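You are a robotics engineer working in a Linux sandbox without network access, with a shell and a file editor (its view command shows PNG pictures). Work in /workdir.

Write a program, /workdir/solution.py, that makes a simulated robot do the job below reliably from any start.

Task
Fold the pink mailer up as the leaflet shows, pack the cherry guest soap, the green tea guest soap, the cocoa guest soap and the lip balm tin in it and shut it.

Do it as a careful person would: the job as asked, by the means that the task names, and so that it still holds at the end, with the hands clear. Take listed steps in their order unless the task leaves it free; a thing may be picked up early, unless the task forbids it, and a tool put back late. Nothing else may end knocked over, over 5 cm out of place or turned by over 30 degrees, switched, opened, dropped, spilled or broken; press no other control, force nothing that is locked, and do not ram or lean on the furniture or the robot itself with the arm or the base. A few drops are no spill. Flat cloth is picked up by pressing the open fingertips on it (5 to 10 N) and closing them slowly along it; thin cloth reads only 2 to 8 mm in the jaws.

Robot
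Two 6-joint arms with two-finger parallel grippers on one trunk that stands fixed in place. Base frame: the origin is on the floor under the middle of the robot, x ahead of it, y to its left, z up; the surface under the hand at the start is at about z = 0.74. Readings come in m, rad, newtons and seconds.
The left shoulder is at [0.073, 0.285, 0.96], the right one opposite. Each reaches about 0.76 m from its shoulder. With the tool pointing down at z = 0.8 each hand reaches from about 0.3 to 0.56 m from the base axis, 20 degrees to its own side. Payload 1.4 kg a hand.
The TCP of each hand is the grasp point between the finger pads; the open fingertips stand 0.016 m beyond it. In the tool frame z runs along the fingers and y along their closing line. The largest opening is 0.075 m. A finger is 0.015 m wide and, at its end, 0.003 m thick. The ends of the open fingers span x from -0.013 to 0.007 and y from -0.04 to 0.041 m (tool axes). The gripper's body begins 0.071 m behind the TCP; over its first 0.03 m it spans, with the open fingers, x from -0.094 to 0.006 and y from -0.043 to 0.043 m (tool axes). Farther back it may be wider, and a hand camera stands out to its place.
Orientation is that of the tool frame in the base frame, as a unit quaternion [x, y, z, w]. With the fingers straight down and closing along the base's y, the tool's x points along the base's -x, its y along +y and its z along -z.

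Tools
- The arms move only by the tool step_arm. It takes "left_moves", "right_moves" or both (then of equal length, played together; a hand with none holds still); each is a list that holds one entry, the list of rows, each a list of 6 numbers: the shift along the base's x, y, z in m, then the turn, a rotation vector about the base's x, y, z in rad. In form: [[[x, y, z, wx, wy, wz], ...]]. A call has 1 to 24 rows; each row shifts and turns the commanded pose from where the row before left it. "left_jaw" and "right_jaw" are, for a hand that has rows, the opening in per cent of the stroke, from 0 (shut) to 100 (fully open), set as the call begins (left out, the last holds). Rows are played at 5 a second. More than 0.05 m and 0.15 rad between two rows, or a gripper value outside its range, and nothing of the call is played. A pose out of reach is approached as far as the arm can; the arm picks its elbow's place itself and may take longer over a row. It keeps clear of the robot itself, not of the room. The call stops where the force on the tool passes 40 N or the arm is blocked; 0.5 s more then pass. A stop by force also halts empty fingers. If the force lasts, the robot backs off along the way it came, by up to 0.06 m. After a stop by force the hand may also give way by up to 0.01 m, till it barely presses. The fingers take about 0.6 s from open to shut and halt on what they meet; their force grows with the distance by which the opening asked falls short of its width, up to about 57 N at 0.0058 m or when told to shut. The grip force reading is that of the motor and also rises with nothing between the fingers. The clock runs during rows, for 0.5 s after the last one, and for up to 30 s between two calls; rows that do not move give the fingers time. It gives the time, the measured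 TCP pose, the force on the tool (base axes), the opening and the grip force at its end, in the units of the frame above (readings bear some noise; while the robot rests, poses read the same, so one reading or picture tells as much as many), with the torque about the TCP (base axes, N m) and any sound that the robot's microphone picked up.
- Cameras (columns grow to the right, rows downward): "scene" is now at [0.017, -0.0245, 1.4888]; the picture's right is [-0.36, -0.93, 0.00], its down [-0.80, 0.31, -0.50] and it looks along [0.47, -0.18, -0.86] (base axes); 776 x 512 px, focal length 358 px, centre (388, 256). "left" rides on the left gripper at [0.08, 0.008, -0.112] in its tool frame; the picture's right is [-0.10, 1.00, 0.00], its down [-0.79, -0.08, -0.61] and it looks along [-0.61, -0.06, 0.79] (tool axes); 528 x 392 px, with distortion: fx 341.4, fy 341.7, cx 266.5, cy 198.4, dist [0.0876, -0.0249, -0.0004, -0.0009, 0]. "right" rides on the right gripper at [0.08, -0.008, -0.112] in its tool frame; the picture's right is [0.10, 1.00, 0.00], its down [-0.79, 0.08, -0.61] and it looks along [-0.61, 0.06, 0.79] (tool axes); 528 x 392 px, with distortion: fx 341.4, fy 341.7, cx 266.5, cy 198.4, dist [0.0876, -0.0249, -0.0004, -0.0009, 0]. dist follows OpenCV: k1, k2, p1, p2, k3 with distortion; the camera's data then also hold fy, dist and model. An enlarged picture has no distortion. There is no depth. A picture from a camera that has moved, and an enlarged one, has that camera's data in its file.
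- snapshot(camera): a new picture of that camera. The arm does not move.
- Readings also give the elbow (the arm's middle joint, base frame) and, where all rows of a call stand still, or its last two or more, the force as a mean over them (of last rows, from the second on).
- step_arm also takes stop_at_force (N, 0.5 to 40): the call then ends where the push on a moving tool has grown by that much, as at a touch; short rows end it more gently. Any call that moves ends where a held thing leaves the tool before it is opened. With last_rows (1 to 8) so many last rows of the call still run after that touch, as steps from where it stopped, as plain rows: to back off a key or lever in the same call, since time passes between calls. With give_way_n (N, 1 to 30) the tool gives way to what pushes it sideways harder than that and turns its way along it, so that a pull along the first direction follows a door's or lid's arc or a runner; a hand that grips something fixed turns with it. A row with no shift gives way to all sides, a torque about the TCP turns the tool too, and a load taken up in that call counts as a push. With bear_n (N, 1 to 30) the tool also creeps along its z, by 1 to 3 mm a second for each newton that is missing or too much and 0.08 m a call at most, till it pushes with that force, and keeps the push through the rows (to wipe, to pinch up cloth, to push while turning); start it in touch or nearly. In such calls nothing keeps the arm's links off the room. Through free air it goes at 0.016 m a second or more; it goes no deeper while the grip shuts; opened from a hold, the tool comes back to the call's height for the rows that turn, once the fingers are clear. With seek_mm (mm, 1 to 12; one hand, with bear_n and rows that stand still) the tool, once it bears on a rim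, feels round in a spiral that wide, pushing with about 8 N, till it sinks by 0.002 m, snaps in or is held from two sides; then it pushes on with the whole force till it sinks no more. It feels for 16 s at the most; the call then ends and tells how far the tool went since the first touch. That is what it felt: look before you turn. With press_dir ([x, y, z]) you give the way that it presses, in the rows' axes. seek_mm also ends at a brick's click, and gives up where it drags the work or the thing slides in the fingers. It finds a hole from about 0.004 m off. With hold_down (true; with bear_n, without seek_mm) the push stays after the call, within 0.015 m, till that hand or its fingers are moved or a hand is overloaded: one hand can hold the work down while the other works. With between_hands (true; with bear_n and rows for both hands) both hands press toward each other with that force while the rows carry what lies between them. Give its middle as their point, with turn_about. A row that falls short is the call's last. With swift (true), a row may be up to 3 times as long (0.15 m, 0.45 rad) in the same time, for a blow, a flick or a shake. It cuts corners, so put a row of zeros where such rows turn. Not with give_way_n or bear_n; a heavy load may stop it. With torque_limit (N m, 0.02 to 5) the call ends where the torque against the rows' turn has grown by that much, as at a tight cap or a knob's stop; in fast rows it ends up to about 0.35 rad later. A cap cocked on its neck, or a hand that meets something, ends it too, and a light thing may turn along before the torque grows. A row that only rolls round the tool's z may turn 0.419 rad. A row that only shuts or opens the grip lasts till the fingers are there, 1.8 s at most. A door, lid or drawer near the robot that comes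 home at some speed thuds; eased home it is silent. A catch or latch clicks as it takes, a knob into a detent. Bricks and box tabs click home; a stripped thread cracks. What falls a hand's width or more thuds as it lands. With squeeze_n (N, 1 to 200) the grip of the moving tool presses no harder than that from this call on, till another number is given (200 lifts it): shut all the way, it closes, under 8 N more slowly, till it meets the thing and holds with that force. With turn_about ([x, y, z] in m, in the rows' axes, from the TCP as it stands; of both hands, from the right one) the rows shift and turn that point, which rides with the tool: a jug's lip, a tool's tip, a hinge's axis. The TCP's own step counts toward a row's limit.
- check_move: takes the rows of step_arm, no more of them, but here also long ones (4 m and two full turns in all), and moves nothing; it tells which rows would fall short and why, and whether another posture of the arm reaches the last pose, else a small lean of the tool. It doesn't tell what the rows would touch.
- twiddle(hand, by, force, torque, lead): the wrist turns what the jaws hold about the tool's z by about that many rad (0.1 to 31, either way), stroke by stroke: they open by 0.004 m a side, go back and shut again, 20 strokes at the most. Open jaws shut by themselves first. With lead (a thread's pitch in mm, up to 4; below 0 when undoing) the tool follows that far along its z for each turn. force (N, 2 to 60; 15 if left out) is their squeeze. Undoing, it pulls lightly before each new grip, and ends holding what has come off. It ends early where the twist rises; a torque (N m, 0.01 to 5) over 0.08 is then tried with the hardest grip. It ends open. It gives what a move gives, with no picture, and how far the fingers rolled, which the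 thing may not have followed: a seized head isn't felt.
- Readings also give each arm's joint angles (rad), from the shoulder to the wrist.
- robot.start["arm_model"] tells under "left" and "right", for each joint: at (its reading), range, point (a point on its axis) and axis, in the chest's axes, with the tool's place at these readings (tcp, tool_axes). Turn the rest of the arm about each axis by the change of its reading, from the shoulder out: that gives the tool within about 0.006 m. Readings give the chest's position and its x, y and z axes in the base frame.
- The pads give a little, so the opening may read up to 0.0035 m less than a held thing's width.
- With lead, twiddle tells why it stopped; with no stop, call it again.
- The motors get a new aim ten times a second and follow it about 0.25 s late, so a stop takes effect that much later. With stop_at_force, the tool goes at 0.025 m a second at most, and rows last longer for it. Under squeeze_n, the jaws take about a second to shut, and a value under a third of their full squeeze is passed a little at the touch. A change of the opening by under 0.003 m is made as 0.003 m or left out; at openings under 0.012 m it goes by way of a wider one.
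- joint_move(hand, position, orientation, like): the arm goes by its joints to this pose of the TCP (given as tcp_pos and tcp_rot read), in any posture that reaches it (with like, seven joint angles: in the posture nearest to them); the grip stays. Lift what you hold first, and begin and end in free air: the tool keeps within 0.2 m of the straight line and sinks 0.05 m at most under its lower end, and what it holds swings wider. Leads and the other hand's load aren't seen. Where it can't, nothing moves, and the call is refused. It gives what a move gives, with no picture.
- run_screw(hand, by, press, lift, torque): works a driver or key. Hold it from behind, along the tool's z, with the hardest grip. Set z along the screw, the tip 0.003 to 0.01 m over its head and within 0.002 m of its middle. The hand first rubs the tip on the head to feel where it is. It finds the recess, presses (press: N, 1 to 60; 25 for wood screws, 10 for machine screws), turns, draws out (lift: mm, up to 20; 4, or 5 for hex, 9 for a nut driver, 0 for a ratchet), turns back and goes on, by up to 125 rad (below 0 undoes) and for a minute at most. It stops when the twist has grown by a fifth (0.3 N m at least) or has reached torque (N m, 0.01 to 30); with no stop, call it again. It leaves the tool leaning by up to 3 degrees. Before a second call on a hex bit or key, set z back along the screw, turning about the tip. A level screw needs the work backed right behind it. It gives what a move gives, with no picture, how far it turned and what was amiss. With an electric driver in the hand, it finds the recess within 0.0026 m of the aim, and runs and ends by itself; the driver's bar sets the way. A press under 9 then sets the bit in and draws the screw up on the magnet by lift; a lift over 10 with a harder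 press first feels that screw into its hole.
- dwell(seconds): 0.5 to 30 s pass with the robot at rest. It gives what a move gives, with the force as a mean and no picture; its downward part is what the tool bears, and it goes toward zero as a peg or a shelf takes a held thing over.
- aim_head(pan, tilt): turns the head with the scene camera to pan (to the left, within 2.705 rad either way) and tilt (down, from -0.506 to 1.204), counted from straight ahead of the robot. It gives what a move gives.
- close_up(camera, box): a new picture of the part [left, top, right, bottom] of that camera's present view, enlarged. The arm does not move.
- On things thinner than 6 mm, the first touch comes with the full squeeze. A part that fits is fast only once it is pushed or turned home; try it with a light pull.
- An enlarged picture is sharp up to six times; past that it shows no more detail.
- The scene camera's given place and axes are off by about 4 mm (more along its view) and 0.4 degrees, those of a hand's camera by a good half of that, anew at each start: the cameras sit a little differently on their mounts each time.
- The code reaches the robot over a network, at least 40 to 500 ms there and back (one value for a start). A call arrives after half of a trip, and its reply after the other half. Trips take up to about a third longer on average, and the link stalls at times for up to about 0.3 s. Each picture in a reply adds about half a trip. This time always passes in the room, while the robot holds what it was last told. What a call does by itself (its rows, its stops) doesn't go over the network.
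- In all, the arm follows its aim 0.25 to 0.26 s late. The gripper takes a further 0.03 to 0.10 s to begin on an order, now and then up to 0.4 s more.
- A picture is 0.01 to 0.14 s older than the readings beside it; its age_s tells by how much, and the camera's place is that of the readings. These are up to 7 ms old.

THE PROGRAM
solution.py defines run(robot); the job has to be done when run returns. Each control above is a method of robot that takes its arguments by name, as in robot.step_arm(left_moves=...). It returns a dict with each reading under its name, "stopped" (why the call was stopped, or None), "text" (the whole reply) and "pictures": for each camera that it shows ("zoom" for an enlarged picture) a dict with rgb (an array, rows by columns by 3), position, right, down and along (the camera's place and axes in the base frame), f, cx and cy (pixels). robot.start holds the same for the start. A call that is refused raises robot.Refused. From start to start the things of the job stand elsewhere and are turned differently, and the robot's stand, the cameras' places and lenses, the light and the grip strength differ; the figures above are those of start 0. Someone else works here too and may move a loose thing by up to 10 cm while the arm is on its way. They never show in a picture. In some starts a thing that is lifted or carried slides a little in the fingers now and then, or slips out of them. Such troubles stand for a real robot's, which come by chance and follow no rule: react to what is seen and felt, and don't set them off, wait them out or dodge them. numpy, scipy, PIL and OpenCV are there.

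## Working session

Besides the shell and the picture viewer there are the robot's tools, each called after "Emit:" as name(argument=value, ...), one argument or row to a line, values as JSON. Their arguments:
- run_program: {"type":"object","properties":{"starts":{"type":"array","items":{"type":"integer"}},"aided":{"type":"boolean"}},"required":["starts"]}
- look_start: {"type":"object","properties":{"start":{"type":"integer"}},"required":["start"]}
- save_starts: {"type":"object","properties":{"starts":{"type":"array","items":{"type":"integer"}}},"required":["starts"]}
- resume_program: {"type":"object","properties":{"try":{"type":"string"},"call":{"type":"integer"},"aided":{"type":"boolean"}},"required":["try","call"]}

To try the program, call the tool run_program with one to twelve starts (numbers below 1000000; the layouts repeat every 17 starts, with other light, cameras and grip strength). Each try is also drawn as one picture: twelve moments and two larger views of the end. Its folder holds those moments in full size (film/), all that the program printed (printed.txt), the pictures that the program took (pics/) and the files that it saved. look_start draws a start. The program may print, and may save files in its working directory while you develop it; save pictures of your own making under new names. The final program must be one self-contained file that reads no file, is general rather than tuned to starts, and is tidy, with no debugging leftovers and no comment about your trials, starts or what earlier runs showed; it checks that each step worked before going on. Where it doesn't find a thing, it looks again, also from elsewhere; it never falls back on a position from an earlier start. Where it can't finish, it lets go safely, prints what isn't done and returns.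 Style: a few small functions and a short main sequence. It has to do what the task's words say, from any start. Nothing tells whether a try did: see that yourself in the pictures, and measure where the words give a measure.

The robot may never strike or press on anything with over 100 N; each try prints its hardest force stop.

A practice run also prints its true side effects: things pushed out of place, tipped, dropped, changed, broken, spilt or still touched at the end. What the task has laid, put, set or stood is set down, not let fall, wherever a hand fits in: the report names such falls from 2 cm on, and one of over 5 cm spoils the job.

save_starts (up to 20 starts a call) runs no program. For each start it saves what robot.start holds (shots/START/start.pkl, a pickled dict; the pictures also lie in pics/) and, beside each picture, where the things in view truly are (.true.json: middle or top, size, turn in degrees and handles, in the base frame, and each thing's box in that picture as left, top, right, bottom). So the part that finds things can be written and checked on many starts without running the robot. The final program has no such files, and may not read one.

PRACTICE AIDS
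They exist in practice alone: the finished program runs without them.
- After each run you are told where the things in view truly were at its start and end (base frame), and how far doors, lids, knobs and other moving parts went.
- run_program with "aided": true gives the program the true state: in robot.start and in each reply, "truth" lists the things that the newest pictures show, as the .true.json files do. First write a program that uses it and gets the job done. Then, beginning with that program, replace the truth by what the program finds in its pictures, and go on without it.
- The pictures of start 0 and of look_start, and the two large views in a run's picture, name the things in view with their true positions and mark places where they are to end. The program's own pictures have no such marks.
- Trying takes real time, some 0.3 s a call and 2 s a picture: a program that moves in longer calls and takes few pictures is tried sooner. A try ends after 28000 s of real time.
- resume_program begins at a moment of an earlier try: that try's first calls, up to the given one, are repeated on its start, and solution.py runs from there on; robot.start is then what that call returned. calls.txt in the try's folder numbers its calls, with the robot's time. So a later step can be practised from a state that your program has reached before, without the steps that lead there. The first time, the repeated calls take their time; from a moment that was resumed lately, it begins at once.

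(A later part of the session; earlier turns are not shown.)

```bash
cd /workdir; for s in 13 8; do echo "## $s"; awk '/^=== .* fold_wing/{p=1} /^=== .* (TROUBLE)/{if(p)exit} p' runs/141_start$s/log.txt | grep -v LAG | cut -c1-150 | sed 's/close_box\///'; done
```

```text
## 13
=== 383 fold_wing right t=517 real=1105
   sweep r 50>-80 50>-80 50>-80 50>-80 50>-80 50>-80 50>-80 50>-80 50>-80 50>-80 50>-80 50>-80 [16 137 102 10 39]
386 track  248/0.87 moved [2 -0 0] err [ 1.3  0.1 -0.6]  
387 fold_wing/push_round r[46 61 129]P[3 -6 -2] rw=155
388 fold_wing/push_round r[46 61 129]P[3 -5 -2] 
389 fold_wing/push_round r[30 147 175]P[0 -1 0] rw=90
392 track  357/0.85 moved [0 1 0] err [ 1.3  0.7 -0.6] rw87(90) 
393 let_go/withdraw l[61 -23 223]P[0 -0 -1]w2.1/52 
394 let_go/withdraw l[59 -22 223]P[1 -1 -1]w40.2/0 T=1
395 let_go/withdraw l[58 26 235]P[-0 1 2]w40.2/0 
   choose r hold_tuck/take 2.1 21>-70 [9 41 148 56 99]
401 track  173/0.85 moved [-1 -0 -1] err [ 0.7  0.2 -1.2] T7(1) 
402 hold_tuck/take r[62 -23 228]P[0 -1 -3]w45.4/0 
403 hold_tuck/take r[61 -23 226]P[1 -1 -3]w2.1/53 T=8 M[364 -88 -18 0] cherr[409 -48 752 72 0] cocoa[376 -149 752 253 0]
404 hold_tuck r[61 -21 226]P[0 0 -8]w2.1/52 T=5
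=== 404 fold_wing left t=549 real=1177
   sweep l 70>-60 70>-60 70>-60 70>-60 70>-60 70>-60 70>-60 70>-60 70>-60 70>-60 70>-60 70>-60 [28 156 65 13 63]
407 track  174/0.88 moved [3 -1 0] err [ 1.3 -1.  -0.1]  
408 fold_wing/push_round l[42 56 129]P[2 -0 0] lw=164 T=3
409 fold_wing/push_round l[42 56 129]P[2 -0 0] 
410 fold_wing/push_round l[22 145 171]P[-2 2 0] lw=95
413 track  287/0.85 moved [-2 -1 0] err [-0.4 -1.8 -0.9] lw94(95) 
415 hold_tuck r[55 -22 226]P[0 -0 -9]w2.1/52 T=5
=== 415 fold_tuck right t=567 real=1232
416 fold_tuck r[21 -22 190]P[-1 1 -4]w2.1/51 T=86
417 fold_tuck r[21 -22 190]P[-1 1 -4]w2.1/52 
418 fold_tuck r[34 -27 213]P[-1 1 -1]w2.1/53 L=3 T=48 M[372 -86 -16 0] cherr[415 -44 752 73 0] green[353 -80 752 255 0] cocoa[384 -146 752 2
419 let_go/withdraw r[33 -27 213]P[0 0 -0]w2.1/52 
420 let_go/withdraw r[33 -26 212]P[0 0 -0]w40.2/0 L=1
421 let_go/withdraw r[-6 -8 240]P[-3 1 3]w40.2/0 
=== 421 shut_lid right t=579 real=1262
425 track  182/0.83 moved [9 3 1] err [ 1.  -0.7 -1. ]  
428 track  179/0.82 moved [0 -0 0] err [ 1.5 -0.8 -0.9]  
429 shut_lid r[52 1 230]P[1 0 -3]w43.0/0 
430 shut_lid r[48 0 207]P[1 0 -5]w49.9/0 L=6 T=69
431 shut_lid r[41 -1 182]P[0 0 -4]w38.9/0 L=7 T=113
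432 shut_lid r[32 -0 166]P[0 0 -6]w26.1/1 B=91 L=11 T=135
433 shut_lid r[21 -1 151]P[0 0 -5]w13.8/4 L=20 T=160
434 shut_lid r[1 -1 131]P[-0 0 -4]w13.8/4 L=36 T=162
435 shut_lid r[-11 -0 119]P[-2 -0 -1]w13.9/4 L=47
436 shut_lid r[-20 -1 110]P[-3 0 -2]w23.0/4 L=51 T=148
437 shut_lid r[-33 0 98]P[-2 0 -2]w29.8/3 L=61 T=135 M[368 -84 -16 0] lip b[330 -137 752 196 0]
438 shut_lid r[-42 0 82]P[-0 0 -3]w39.0/2 L=73 T=114
439 shut_lid r[-55 0 93]P[-2 -0 1]w60.2/0 L=66 T=103 M[366 -84 -16 0] cherr[410 -42 752 73 0] green[348 -78 752 255 0] cocoa[380 -145 752 25
440 shut_lid r[-61 -1 80]P[-1 -0 -4]w60.2/0 L=76 T=100
441 shut_lid r[-64 -1 62]P[-1 -0 -5]w60.2/0 L=88 T=92
442 shut_lid r[-65 -0 57]P[-2 -0 -12]w60.3/1 L=91
443 shut_lid/withdraw r[-65 5 122]P[-1 -1 4]w60.2/0 L=55
444 view_from/travel r[-30 96 231]P[0 1 0]w60.0/0 L=51
446 track  254/0.70 moved [-6 2 0] err [ 1.2 -0.6 -0.5] lw90(95) L52(51) 
RETRY Trouble: the lid does not stay shut. attempt close_box shut_lid require
## 8
=== 404 fold_wing right t=544 real=1193
   sweep r 50>-100 50>-100 50>-100 50>-100 50>-100 50>-100 50>-100 50>-100 50>-100 50>-100 40>-80 40>-60 [24 129 37 10 26]
407 track  289/0.86 moved [3 -2 0] err [ 0.1 -0.3  0. ]  
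408 fold_wing/push_round r[44 60 124]P[4 -5 -2] B=91 L=3 rw=162 T=-0
409 fold_wing/push_round r[45 60 124]P[3 -4 -2] 
410 fold_wing/push_round r[35 144 178]P[0 1 0] rw=94
413 track  306/0.85 moved [-0 0 -0] err [ 0.  -0.3 -0. ] rw93(94) T6(0) 
414 let_go/withdraw l[52 -23 230]P[0 -0 -1]w1.9/52 
415 let_go/withdraw l[51 -22 227]P[0 0 -0]w39.9/0 L=1
416 let_go/withdraw l[48 18 250]P[-2 2 4]w39.9/0 
   choose r hold_tuck/take 2.9 14>-46 [8 32 143 49 99]
423 track  156/0.83 moved [-0 1 -0] err [-0.1  0.2 -0.4]  
424 hold_tuck/take r[55 -26 229]P[1 -1 -5]w45.2/0 
425 hold_tuck/take r[54 -27 227]P[1 -0 -4]w2.3/52 T=6 M[363 -63 -15 0] cocoa[374 -123 752 256 0]
426 hold_tuck r[53 -26 226]P[1 -0 -10]w2.3/51 L=3 T=3
=== 426 fold_wing left t=579 real=1274
   sweep l 70>-60 70>-60 70>-60 70>-60 70>-60 70>-60 70>-60 70>-60 70>-60 70>-60 70>-60 70>-60 [31 121 74 13 40]
429 track  147/0.87 moved [1 -1 0] err [-1.1 -1.1 -0.3]  
430 fold_wing/push_round l[36 59 127]P[3 -2 0] lw=159 T=1
431 fold_wing/push_round l[37 59 127]P[3 -2 0] 
432 fold_wing/push_round l[19 145 168]P[-2 3 -0] lw=92
435 track  319/0.86 moved [0 0 0] err [-0.6 -0.9 -0.2] lw91(92) T7(1) 
437 hold_tuck r[45 -27 225]P[1 -0 -11]w2.3/52 L=5 T=2
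=== 437 fold_tuck right t=599 real=1332
438 fold_tuck r[12 -25 187]P[-1 0 -3]w2.3/52 T=84
439 fold_tuck r[12 -25 187]P[-1 0 -3]w2.3/52 
440 fold_tuck r[25 -30 212]P[-1 1 -1]w2.3/52 T=47 M[371 -60 -14 0] cherr[410 -17 752 256 0] green[353 -49 752 249 0] cocoa[382 -120 752 257 
441 let_go/withdraw r[26 -30 212]P[-0 0 0]w2.3/52 
442 let_go/withdraw r[26 -30 212]P[-0 0 0]w40.3/0 L=1
443 let_go/withdraw r[-17 -17 237]P[-3 1 2]w40.3/0 
=== 443 shut_lid right t=611 real=1365
447 track  183/0.79 moved [10 3 1] err [ 0.9 -0.7 -0.5]  
450 track  180/0.81 moved [0 -0 -0] err [ 1.4 -0.8 -0.5]  
451 shut_lid r[54 -0 229]P[1 -0 -2]w42.9/0 
452 shut_lid r[51 -1 206]P[1 -0 -4]w50.2/0 L=5 T=68
453 shut_lid r[40 -1 185]P[1 -0 -5]w38.8/0 L=8 T=105
454 shut_lid r[31 -1 166]P[1 -0 -6]w25.8/1 L=11 T=132
455 shut_lid r[22 -1 158]P[0 0 0]w11.8/4 L=20 T=158 STOP stopped in row 3 (right hand): the held thing left the tool; the commanded pose is 
456 shut_lid l[-173 384 188]P[0 0 4] r[20 -2 156]P[1 0 -7]w11.8/4 
457 shut_lid r[-5 -1 129]P[2 0 -5]w11.8/4 L=42 T=164
458 shut_lid r[-16 -2 115]P[1 -0 -2]w15.2/3 L=51 T=158
459 shut_lid r[-22 -2 110]P[-1 0 -3]w25.1/3 T=142
460 shut_lid r[-34 -1 97]P[-1 1 -4]w29.6/3 L=62 T=130 M[368 -59 -14 0]
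461 shut_lid r[-43 -0 80]P[0 1 -3]w37.2/2 L=75 T=110
462 shut_lid r[-56 -0 92]P[-1 0 1]w60.4/0 L=66 T=103 M[361 -57 -14 0] cherr[402 -14 752 256 0] green[344 -46 752 249 0] cocoa[373 -118 752 2
463 shut_lid r[-62 -2 79]P[-1 0 -4]w60.4/0 L=75 T=101
464 shut_lid r[-64 -2 69]P[-0 -0 -10]w60.4/0 L=81 T=97
465 shut_lid r[-64 -1 68]P[-1 -0 -18]w60.8/1 
466 shut_lid/withdraw r[-64 3 129]P[-1 -0 6]w60.4/0 L=50 T=92
467 view_from/travel r[-16 100 229]P[-0 0 2]w60.4/0 L=47
469 track  237/0.74 moved [-11 3 0] err [ 1.2 -0.6 -0.1] L48(47) 
RETRY Trouble: the lid does not stay shut. attempt close_box shut_lid require
```

```bash
cd /workdir; ls runs | tail -60 | tr '\n' ' '; for r in 116 117 118 119; do for d in runs/${r}_*; do echo "## $d"; tail -n 32 $d/log.txt | cut -c1-170; done; done | tail -90
```

```text
112_start14 113_start14 114_start14 115_start14 116_start14 117_start14 118_start14 119_start0 119_start1 119_start12 119_start4 120_start0 120_start1 120_start12 120_start14 120_start4 121_start0 121_start1 121_start14 121_start9 122_start14 123_start14 124_start0 124_start1 124_start14 124_start9 125_start9 126_start0 127_start0 128_start0 128_start14 129_start14 130_start14 131_start14 132_start14 133_start0 133_start1 133_start10 133_start2 134_start14 135_start14 136_start1 137_start0 137_start1 137_start10 137_start2 138_start2 139_start1 139_start10 139_start2 139_start5 140_start2 141_start0 141_start10 141_start13 141_start15 141_start2 141_start3 141_start5 141_start8 ## runs/116_start14
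293 wing r[ 39.3 -62.2 130. ] P[ 2.4  2.5 -0.6] rw=145.5 T=5.7 B=89.8 F=89.2 M([0.403, -0.043, 0.742], -91.0, 0)
294 off r[  18.3 -144.7  146. ] P[-1.1 -2.4  2. ] rw=84 M([0.403, -0.043, 0.741], -91.0, 0)
295  l[ 56.5   0.3 228.6] P[ 0.3 -0.3 -0.9] w1.9/59 
296  l[ 55.6   0.7 228.2] P[ 0.3 -0.4 -0.7] w44.5/0 T=1.1
297 let go l[ 50.3  34.9 252.1] P[-0.5  1.7  3.2] w44.5/0 
298  l[-77.1 366.9 176.9] P[-0.5  0.5 -1.7] w44.5/0 
299 snap  
   grip right T [283.   0.] ang 160 flip 1 cost 4.2 [  5.8  49.  148.3  50.2  99. ]
301  r[ 53.4 -15.9 264. ] P[-0.1 -0.3  0.5] w45.1/0 
302  r[ 60.7   0.8 229.4] P[ 0.8  0.7 -3.3] w45.1/0 
303 grip r[ 59.8   0.8 226.9] P[ 0.5  0.4 -2. ] w1.9/59 T=6.6 LID=1.5 M([0.405, -0.043, 0.741], -91.0, 0)
304 strut r[ 59.7  -0.5 225.5] P[ 0.1  0.2 -9.7] w1.9/59  M([0.405, -0.043, 0.742], -91.0, 0)
   sweep left cost 1.9 0.3s 
       lean 70 to -60 x-145 [ 37.8 192.   99.7  15.5 158.2] 
       lean 70 to -60 x-145 [ 38.  182.6  99.5  14.8 156.4] 
       lean 70 to -60 x-145 [ 38.8 153.1  98.7  20.9 151.2] 
       lean 70 to -60 x-145 [ 36.5 134.3  98.3  27.1 134.6] 
       lean 70 to -60 x-145 [ 32.9 132.4  98.2  32.1 106.5] 
       lean 70 to -60 x-145 [ 31.3 145.3  98.6  16.9  87.3]
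305  l[ 72.6 165.  143.5] P[-0.1 -0.1  1.3] 
307 wing l[ 38.   61.3 129.2] P[ 1.8 -1.4  0.3] lw=146.4 T=7.5
308 off l[  5.4 146.  138.8] P[-2.8  3.9 -0.6] lw=84.6
309  l[-83.6 367.6 173.9] P[0.1 0.6 0.4] 
310 tuck r[ 46.5  -0.7 218.1] P[ 2.9  0.9 -7.6] w1.9/59 T=38.6 M([0.403, -0.041, 0.744], -93.0, 3)
311 tuck r[ 33.7  -1.1 205.2] P[ 1.9  1.  -6.3] w1.9/59 T=65.2 LID=1 M([0.401, -0.04, 0.744], -93.0, 3)
312 tuck r[ 28.1  -1.1 190.1] P[ 1.   0.5 -5.6] w1.9/59 T=90 LID=0.2 M([0.403, -0.04, 0.743], -92.0, 2)
313 back r[ 39.8   6.  212.5] P[-1.3 -1.  -1. ] w1.9/59 T=53.7 LID=-0.6 B=89.3 M([0.407, -0.034, 0.742], -90.0, 0)
314  r[ 39.7   6.5 212.7] P[ 0.  -0.1 -0.1] w1.9/60  M([0.407, -0.034, 0.741], -90.0, 0)
315  r[ 40.6   5.5 212.9] P[-0.5 -0.   0.3] w30.0/0 T=49.5
316 let go r[ 10.9  -9.  240.2] P[-3.3 -1.4  2.2] w30.0/0 
317 snap  
318 look  
## runs/117_start14
(np.float64(286.8969235293387), 'right', 90, 0)
      29 [-68.  219.7 377.9 226.5 299.7]
320  r[ 65.8  22.7 276.5] P[0. 0. 0.] w46.9/0  M([0.407, -0.034, 0.741], -90.0, 0) [right hand out of reach, approached as far as the arm can: row 4 (row 4: joint 4 at it
## runs/118_start14
      45 [ 16.  269.9 243.1  93.3 206.9]
319  r[ 47.2  -3.3 246.2] P[-1.5  0.2  1.9] w42.0/0  M([0.407, -0.034, 0.741], -90.0, 0)
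320 L0 t52 r[ 53.9   0.2 232.3] P[ 0.8 -0.1 -2.3] w42.0/0 T=50.1
      50 [ 19.3 261.5 219.4  76.7 209.6]
321 L0 t90 r[ 48.9   1.1 206.8] P[ 1.2 -0.1 -5.1] w49.9/0 T=69.6 LID=5.4 B=89.8
      39 [ 26.  246.6 196.9  58.6 211.2]
322 L5 t120 r[ 40.8   0.9 179.2] P[ 0.5 -0.  -3.7] w38.9/0 T=110 LID=7.1
      26 [ 30.5 235.9 181.2  40.2 211.7]
323 L14 t145 r[ 33.4   1.9 171.1] P[ 1.3  0.  -8.7] w26.0/0 T=122.5 LID=11.3 B=90.2
      13 [ 35.6 222.2 174.3  31.  208.2]
324 L22 t163 r[ 18.4   0.7 161.6] P[  2.6  -0.  -10.4] w13.5/3 T=142.4 LID=21.6 B=90.8
325 look  
      13 [ 53.4 181.9 157.9  27.8 200. ]
326 L35 t163 r[ -8.3  -0.9 128.5] P[ 2.5 -0.3 -6.7] w13.7/5 T=154.7 LID=44.2 lw=87.8 rw=87.8 B=91.2 M([0.409, -0.035, 0.741], -89.0, 0)
      15 [ 59.2 147.8 137.1  23.5 196.3]
327 L48 t160 r[-17.7  -2.2 110.1] P[ 1.   0.1 -3. ] w13.8/5 LID=57.5 lw=88.2 rw=88.2 M([0.413, -0.035, 0.741], -88.0, 0)
328 look  
      25 [ 61.9 134.7 121.7  31.2 194.7]
329 L58 t140 r[-22.2  -0.8 106. ] P[-1.7  0.  -2.3] w25.3/4 T=133.7 M([0.413, -0.035, 0.741], -89.0, 0)
      29 [ 58.  134.3 115.2  38.  193. ]
330 L66 t125 r[-33.4  -1.6  96.9] P[-1.3  0.1 -3. ] w27.6/4 T=124.5 LID=63.6 M([0.409, -0.036, 0.741], -89.0, 0)
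      39 [ 49.4 143.5 104.2  28.1 193.9]
331 L75 t112 r[-42.3  -1.9  80. ] P[-0.5 -0.1 -2.7] w40.0/0 T=101.1 LID=74.2 lw=88.7 rw=88.7
332 look  
333 open r[-55.1   1.   93.9] P[-0.9  0.1 -0.8] w60.0/0 T=103.1 LID=67.5 M([0.408, -0.035, 0.741], -89.0, 0)
334 press3 r[-60.    1.8  80.7] P[-0.7  0.  -4.9] w60.0/0 T=100.4 LID=75.6
335 press6 r[-63.4   1.5  61.5] P[-0.9 -0.1 -6. ] w60.0/1 T=92.1 LID=87.5
336 press14 r[-65.    0.9  55.2] P[ -2.2  -0.1 -12.3] w60.1/1 T=88.8 LID=90.9
337 look  
338  r[-65.1   0.9  55.2] P[ -2.2  -0.1 -12.3] w60.1/1 
339 leave r[-66.4  -3.2 116.1] P[-0.8  0.7  4.4] w59.8/0 
340 look  
## runs/119_start0
6641 start 447.9873046875
6642   fly right 1 True 1.4s [ 0.2  0.  -0.7 -0.1  0.3 -0.9] None
6644   fly left 1 True 1.6s [-0.1 -2.   2.9 -1.1  0.7  0.3] None
## runs/119_start1
6641 start 438.05859375
6643   fly right 1 True 1.7s [ 0.4  1.  -0.2 -0.6  0.4  0.5] None
6644   fly left 1 True 1.7s [ 0.7  0.8 -1.2  0.5  0.9  0.2] None
## runs/119_start12
6641 start 266.4609375
6643   fly right 1 True 1.9s [ 0.1  0.4 -0.5  0.2  0.7  0.3] None
6645   fly left 1 True 2.1s [-0.5  0.5 -0.8  0.7 -0.7  0.1] None
## runs/119_start4
6641 start 578.67578125
6643   fly right 2 True 2.5s [ 0.5  0.5 -0.1 -0.3  0.7  0.7] None
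6646   fly left 2 True 2.5s [ 0.1 -1.1  0.4  0.1  0.5  0.2] None
```

```bash
cd /workdir && cat ed.py mock.py tend.py
```

```text
def sub(f,a,b,n=1):
    f='/workdir/src/'+[x for x in __import__('os').listdir('/workdir/src') if x.startswith(f)][0] if len(f)==1 else f
    s=open(f).read(); assert s.count(a)>=1,(f,a); assert n==0 or s.count(a)==n,(f,a,s.count(a)); open(f,'w').write(s.replace(a,b))
exec(open('/workdir/dev.py').read())
from lay import L
class Mock:
    class Refused(Exception): pass
    def __init__(s,n):
        s.start=pickle.load(open(f'/workdir/shots/{n}/start.pkl','rb')); s.r=dict(s.start); s.r['stopped']=None
        s.T={h:pose(s.r[h+'_tcp_pos'],Rotation.from_quat(s.r[h+'_tcp_rot']).as_matrix()) for h in SIDE}
    def step_arm(s,**kw):
        r=s.r=dict(s.r); k=3 if kw.get('swift') else 1; assert len({len(kw[h+'_moves'][0]) for h in SIDE if h+'_moves' in kw})==1
        for h in SIDE:
            if h+'_moves' not in kw: continue
            rows=np.array(kw[h+'_moves'][0]); assert len(rows)<=24 and norm(rows[:,:3]).max()<.05*k and norm(rows[:,3:]).max()<.15*k,rows
            for w in rows: s.T[h]=pose(s.T[h][:3,3]+w[:3],spin(w[3:])@s.T[h][:3,:3])
            r[h+'_tcp_pos']=s.T[h][:3,3]; r[h+'_tcp_rot']=Rotation.from_matrix(s.T[h][:3,:3]).as_quat()
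            if h+'_jaw' in kw: r[h+'_width']=max(kw[h+'_jaw']*.00075,.009 if 'lock' in caller() or 'roll' in caller() or 'clamp' in caller() else .039 if 'pick' in caller() else .002)
        r['clock']+=len(rows)*.2+.8; r['heard']='click' if 'lock' in caller() else None; return r
def world(n):
    os.makedirs('/tmp/off',exist_ok=True); os.chdir('/tmp/off')
    rig=Rig(Spy(Mock(n))); T=L[n]; t=T['pink mailer']; rig.M=pose([*np.array(t['centre'][:2])*1e3,740],rot(Z,t['yaw']+90))
    g=rig.ground; g.seen[:]=1; g.bare[:]=1; C=g.CELLS
    edge=MAILER.edges(panels(rig.M,{}))[0][:,0].min()-30; g.bare[:,C[...,0]<edge]=0
    for a,b in (('cherry guest soap','green tea guest soap'),('cocoa guest soap','lip balm tin')):
        if a in T and b in T:
            B=pose((np.array(T[a]['centre'])+T[b]['centre'])*500,rot(Z,T[a]['yaw']+90)); p=apply(inv(B),C); g.bare[0][(abs(p[...,0])<103)&(abs(p[...,1])<43)]=0
    g.bare[:,(C[...,0]>rig.M[0,3]+300)&(C[...,1]>rig.M[1,3]+230)]=0; g.settle()
    rig.goods={k.replace(' guest',''):pose([*np.array(v['centre'][:2])*1e3,748],rot(Z,v['yaw']+YAW)) for k,v in T.items() if k.replace(' guest','') in SLOTS}
    for k in SLOTS: rig.goods.setdefault(k,pose([400,-400 if SLOTS[k][1]<0 or k==TIN else 400,748]))
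    return rig
YAW=90
sight=lambda *a:True
look=lambda *a,**k:None
def track(rig,v,loose={}):
    rig.reply['clock']+=.8
    if 'stand_lid' in caller() and loose.get('back')==5: rig.angles['back']=88
    return True
_lean=Arm.leaning
def leaning(s,q,*a,**k):
    r=_lean(s,q,*a,**k)
    if q.ndim>1: return r
    if (r<LOW).any() or (r>HIGH).any(): P('   ! leaned out of range',caller(),np.degrees(np.minimum(r-LOW,HIGH-r)))
    return q
Arm.leaning=leaning
def send(s,aims,**kw):
    r=_send(s,aims,**kw)
    for h,path in aims.items():
        m=h.room(np.array(path),h.opening).min(0)
        if (m<[3,8,3,2,10]).any(): P('   ! tight',h.name,caller(),iv(m))
    return r
Rig.send=send
def mark(rig,name): pass
if __name__=='__main__':
    quiet=len(sys.argv)>3
    if quiet: Hand.choose=_choose; sweep=_sweep
    for n in map(int,sys.argv[1:]):
        rig=world(n); P('#####',n); t0=time.time()
        try:
            for h in rig.hands.values(): h.park()
            for step in MOCK if 'MOCK' in globals() else (fold_box,pack_goods,close_box): step(rig)
        except Trouble as e: P('FAILED',e,' '.join(f.name for f in traceback.extract_tb(e.__traceback__)))
        P(f'   sim {rig.reply["clock"]:.0f} cpu {time.time()-t0:.1f}')
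exec(open('/workdir/mock.py').read().split("if __name__")[0])
import io
for n in map(int,sys.argv[1:]):
    rig=world(n); D.log=io.StringIO()
    rig.M=pose([rig.M[0,3]*.3+280,rig.M[1,3],740])
    rig.angles=dict(front=88,back=88)
    for g in rig.hands.values(): g.expect(outer=90,top=88,inner=92,front_ear=90,back_ear=90); g.locked=True; g.park()
    try:
        take_side(rig.hands['right']); fold_box(rig); pack_goods(rig); close_box(rig)
    except Trouble as e: P('FAILED',e)
    o=[]
    for l in D.log.getvalue().split('\n'):
        if 'place' in l: o.append(re.sub(r'.*place (.) .*-> (\[.*?\]) (\S+).*',r'\1\2\3',l))
        elif 'pick/pack' in l or 'take' in l and 'choose' in l:
            t=re.sub(r'.*choose (.) \S+ (\S+) (\S+) (.*)',r'\1\2\4',l); o=o[:-1] if 'pick' in l and o[-1][0]=='p' else o; o.append(('p' if 'pick' in l and o[-1][0]!='q' and D.log.getvalue()[:D.log.getvalue().index(l)].count('pick/pack')%2==0 else '')+(t if float(t[1:t.index('[')])>8 else t[:t.index('[')]))
        elif 'sweep' in l: o.append(l[l.index('['):])
        elif '!' in l or 'FAIL' in l: o.append(l.strip())
    sys.stdout.write(f'{n}: '+' '.join(o)+'\n')
```

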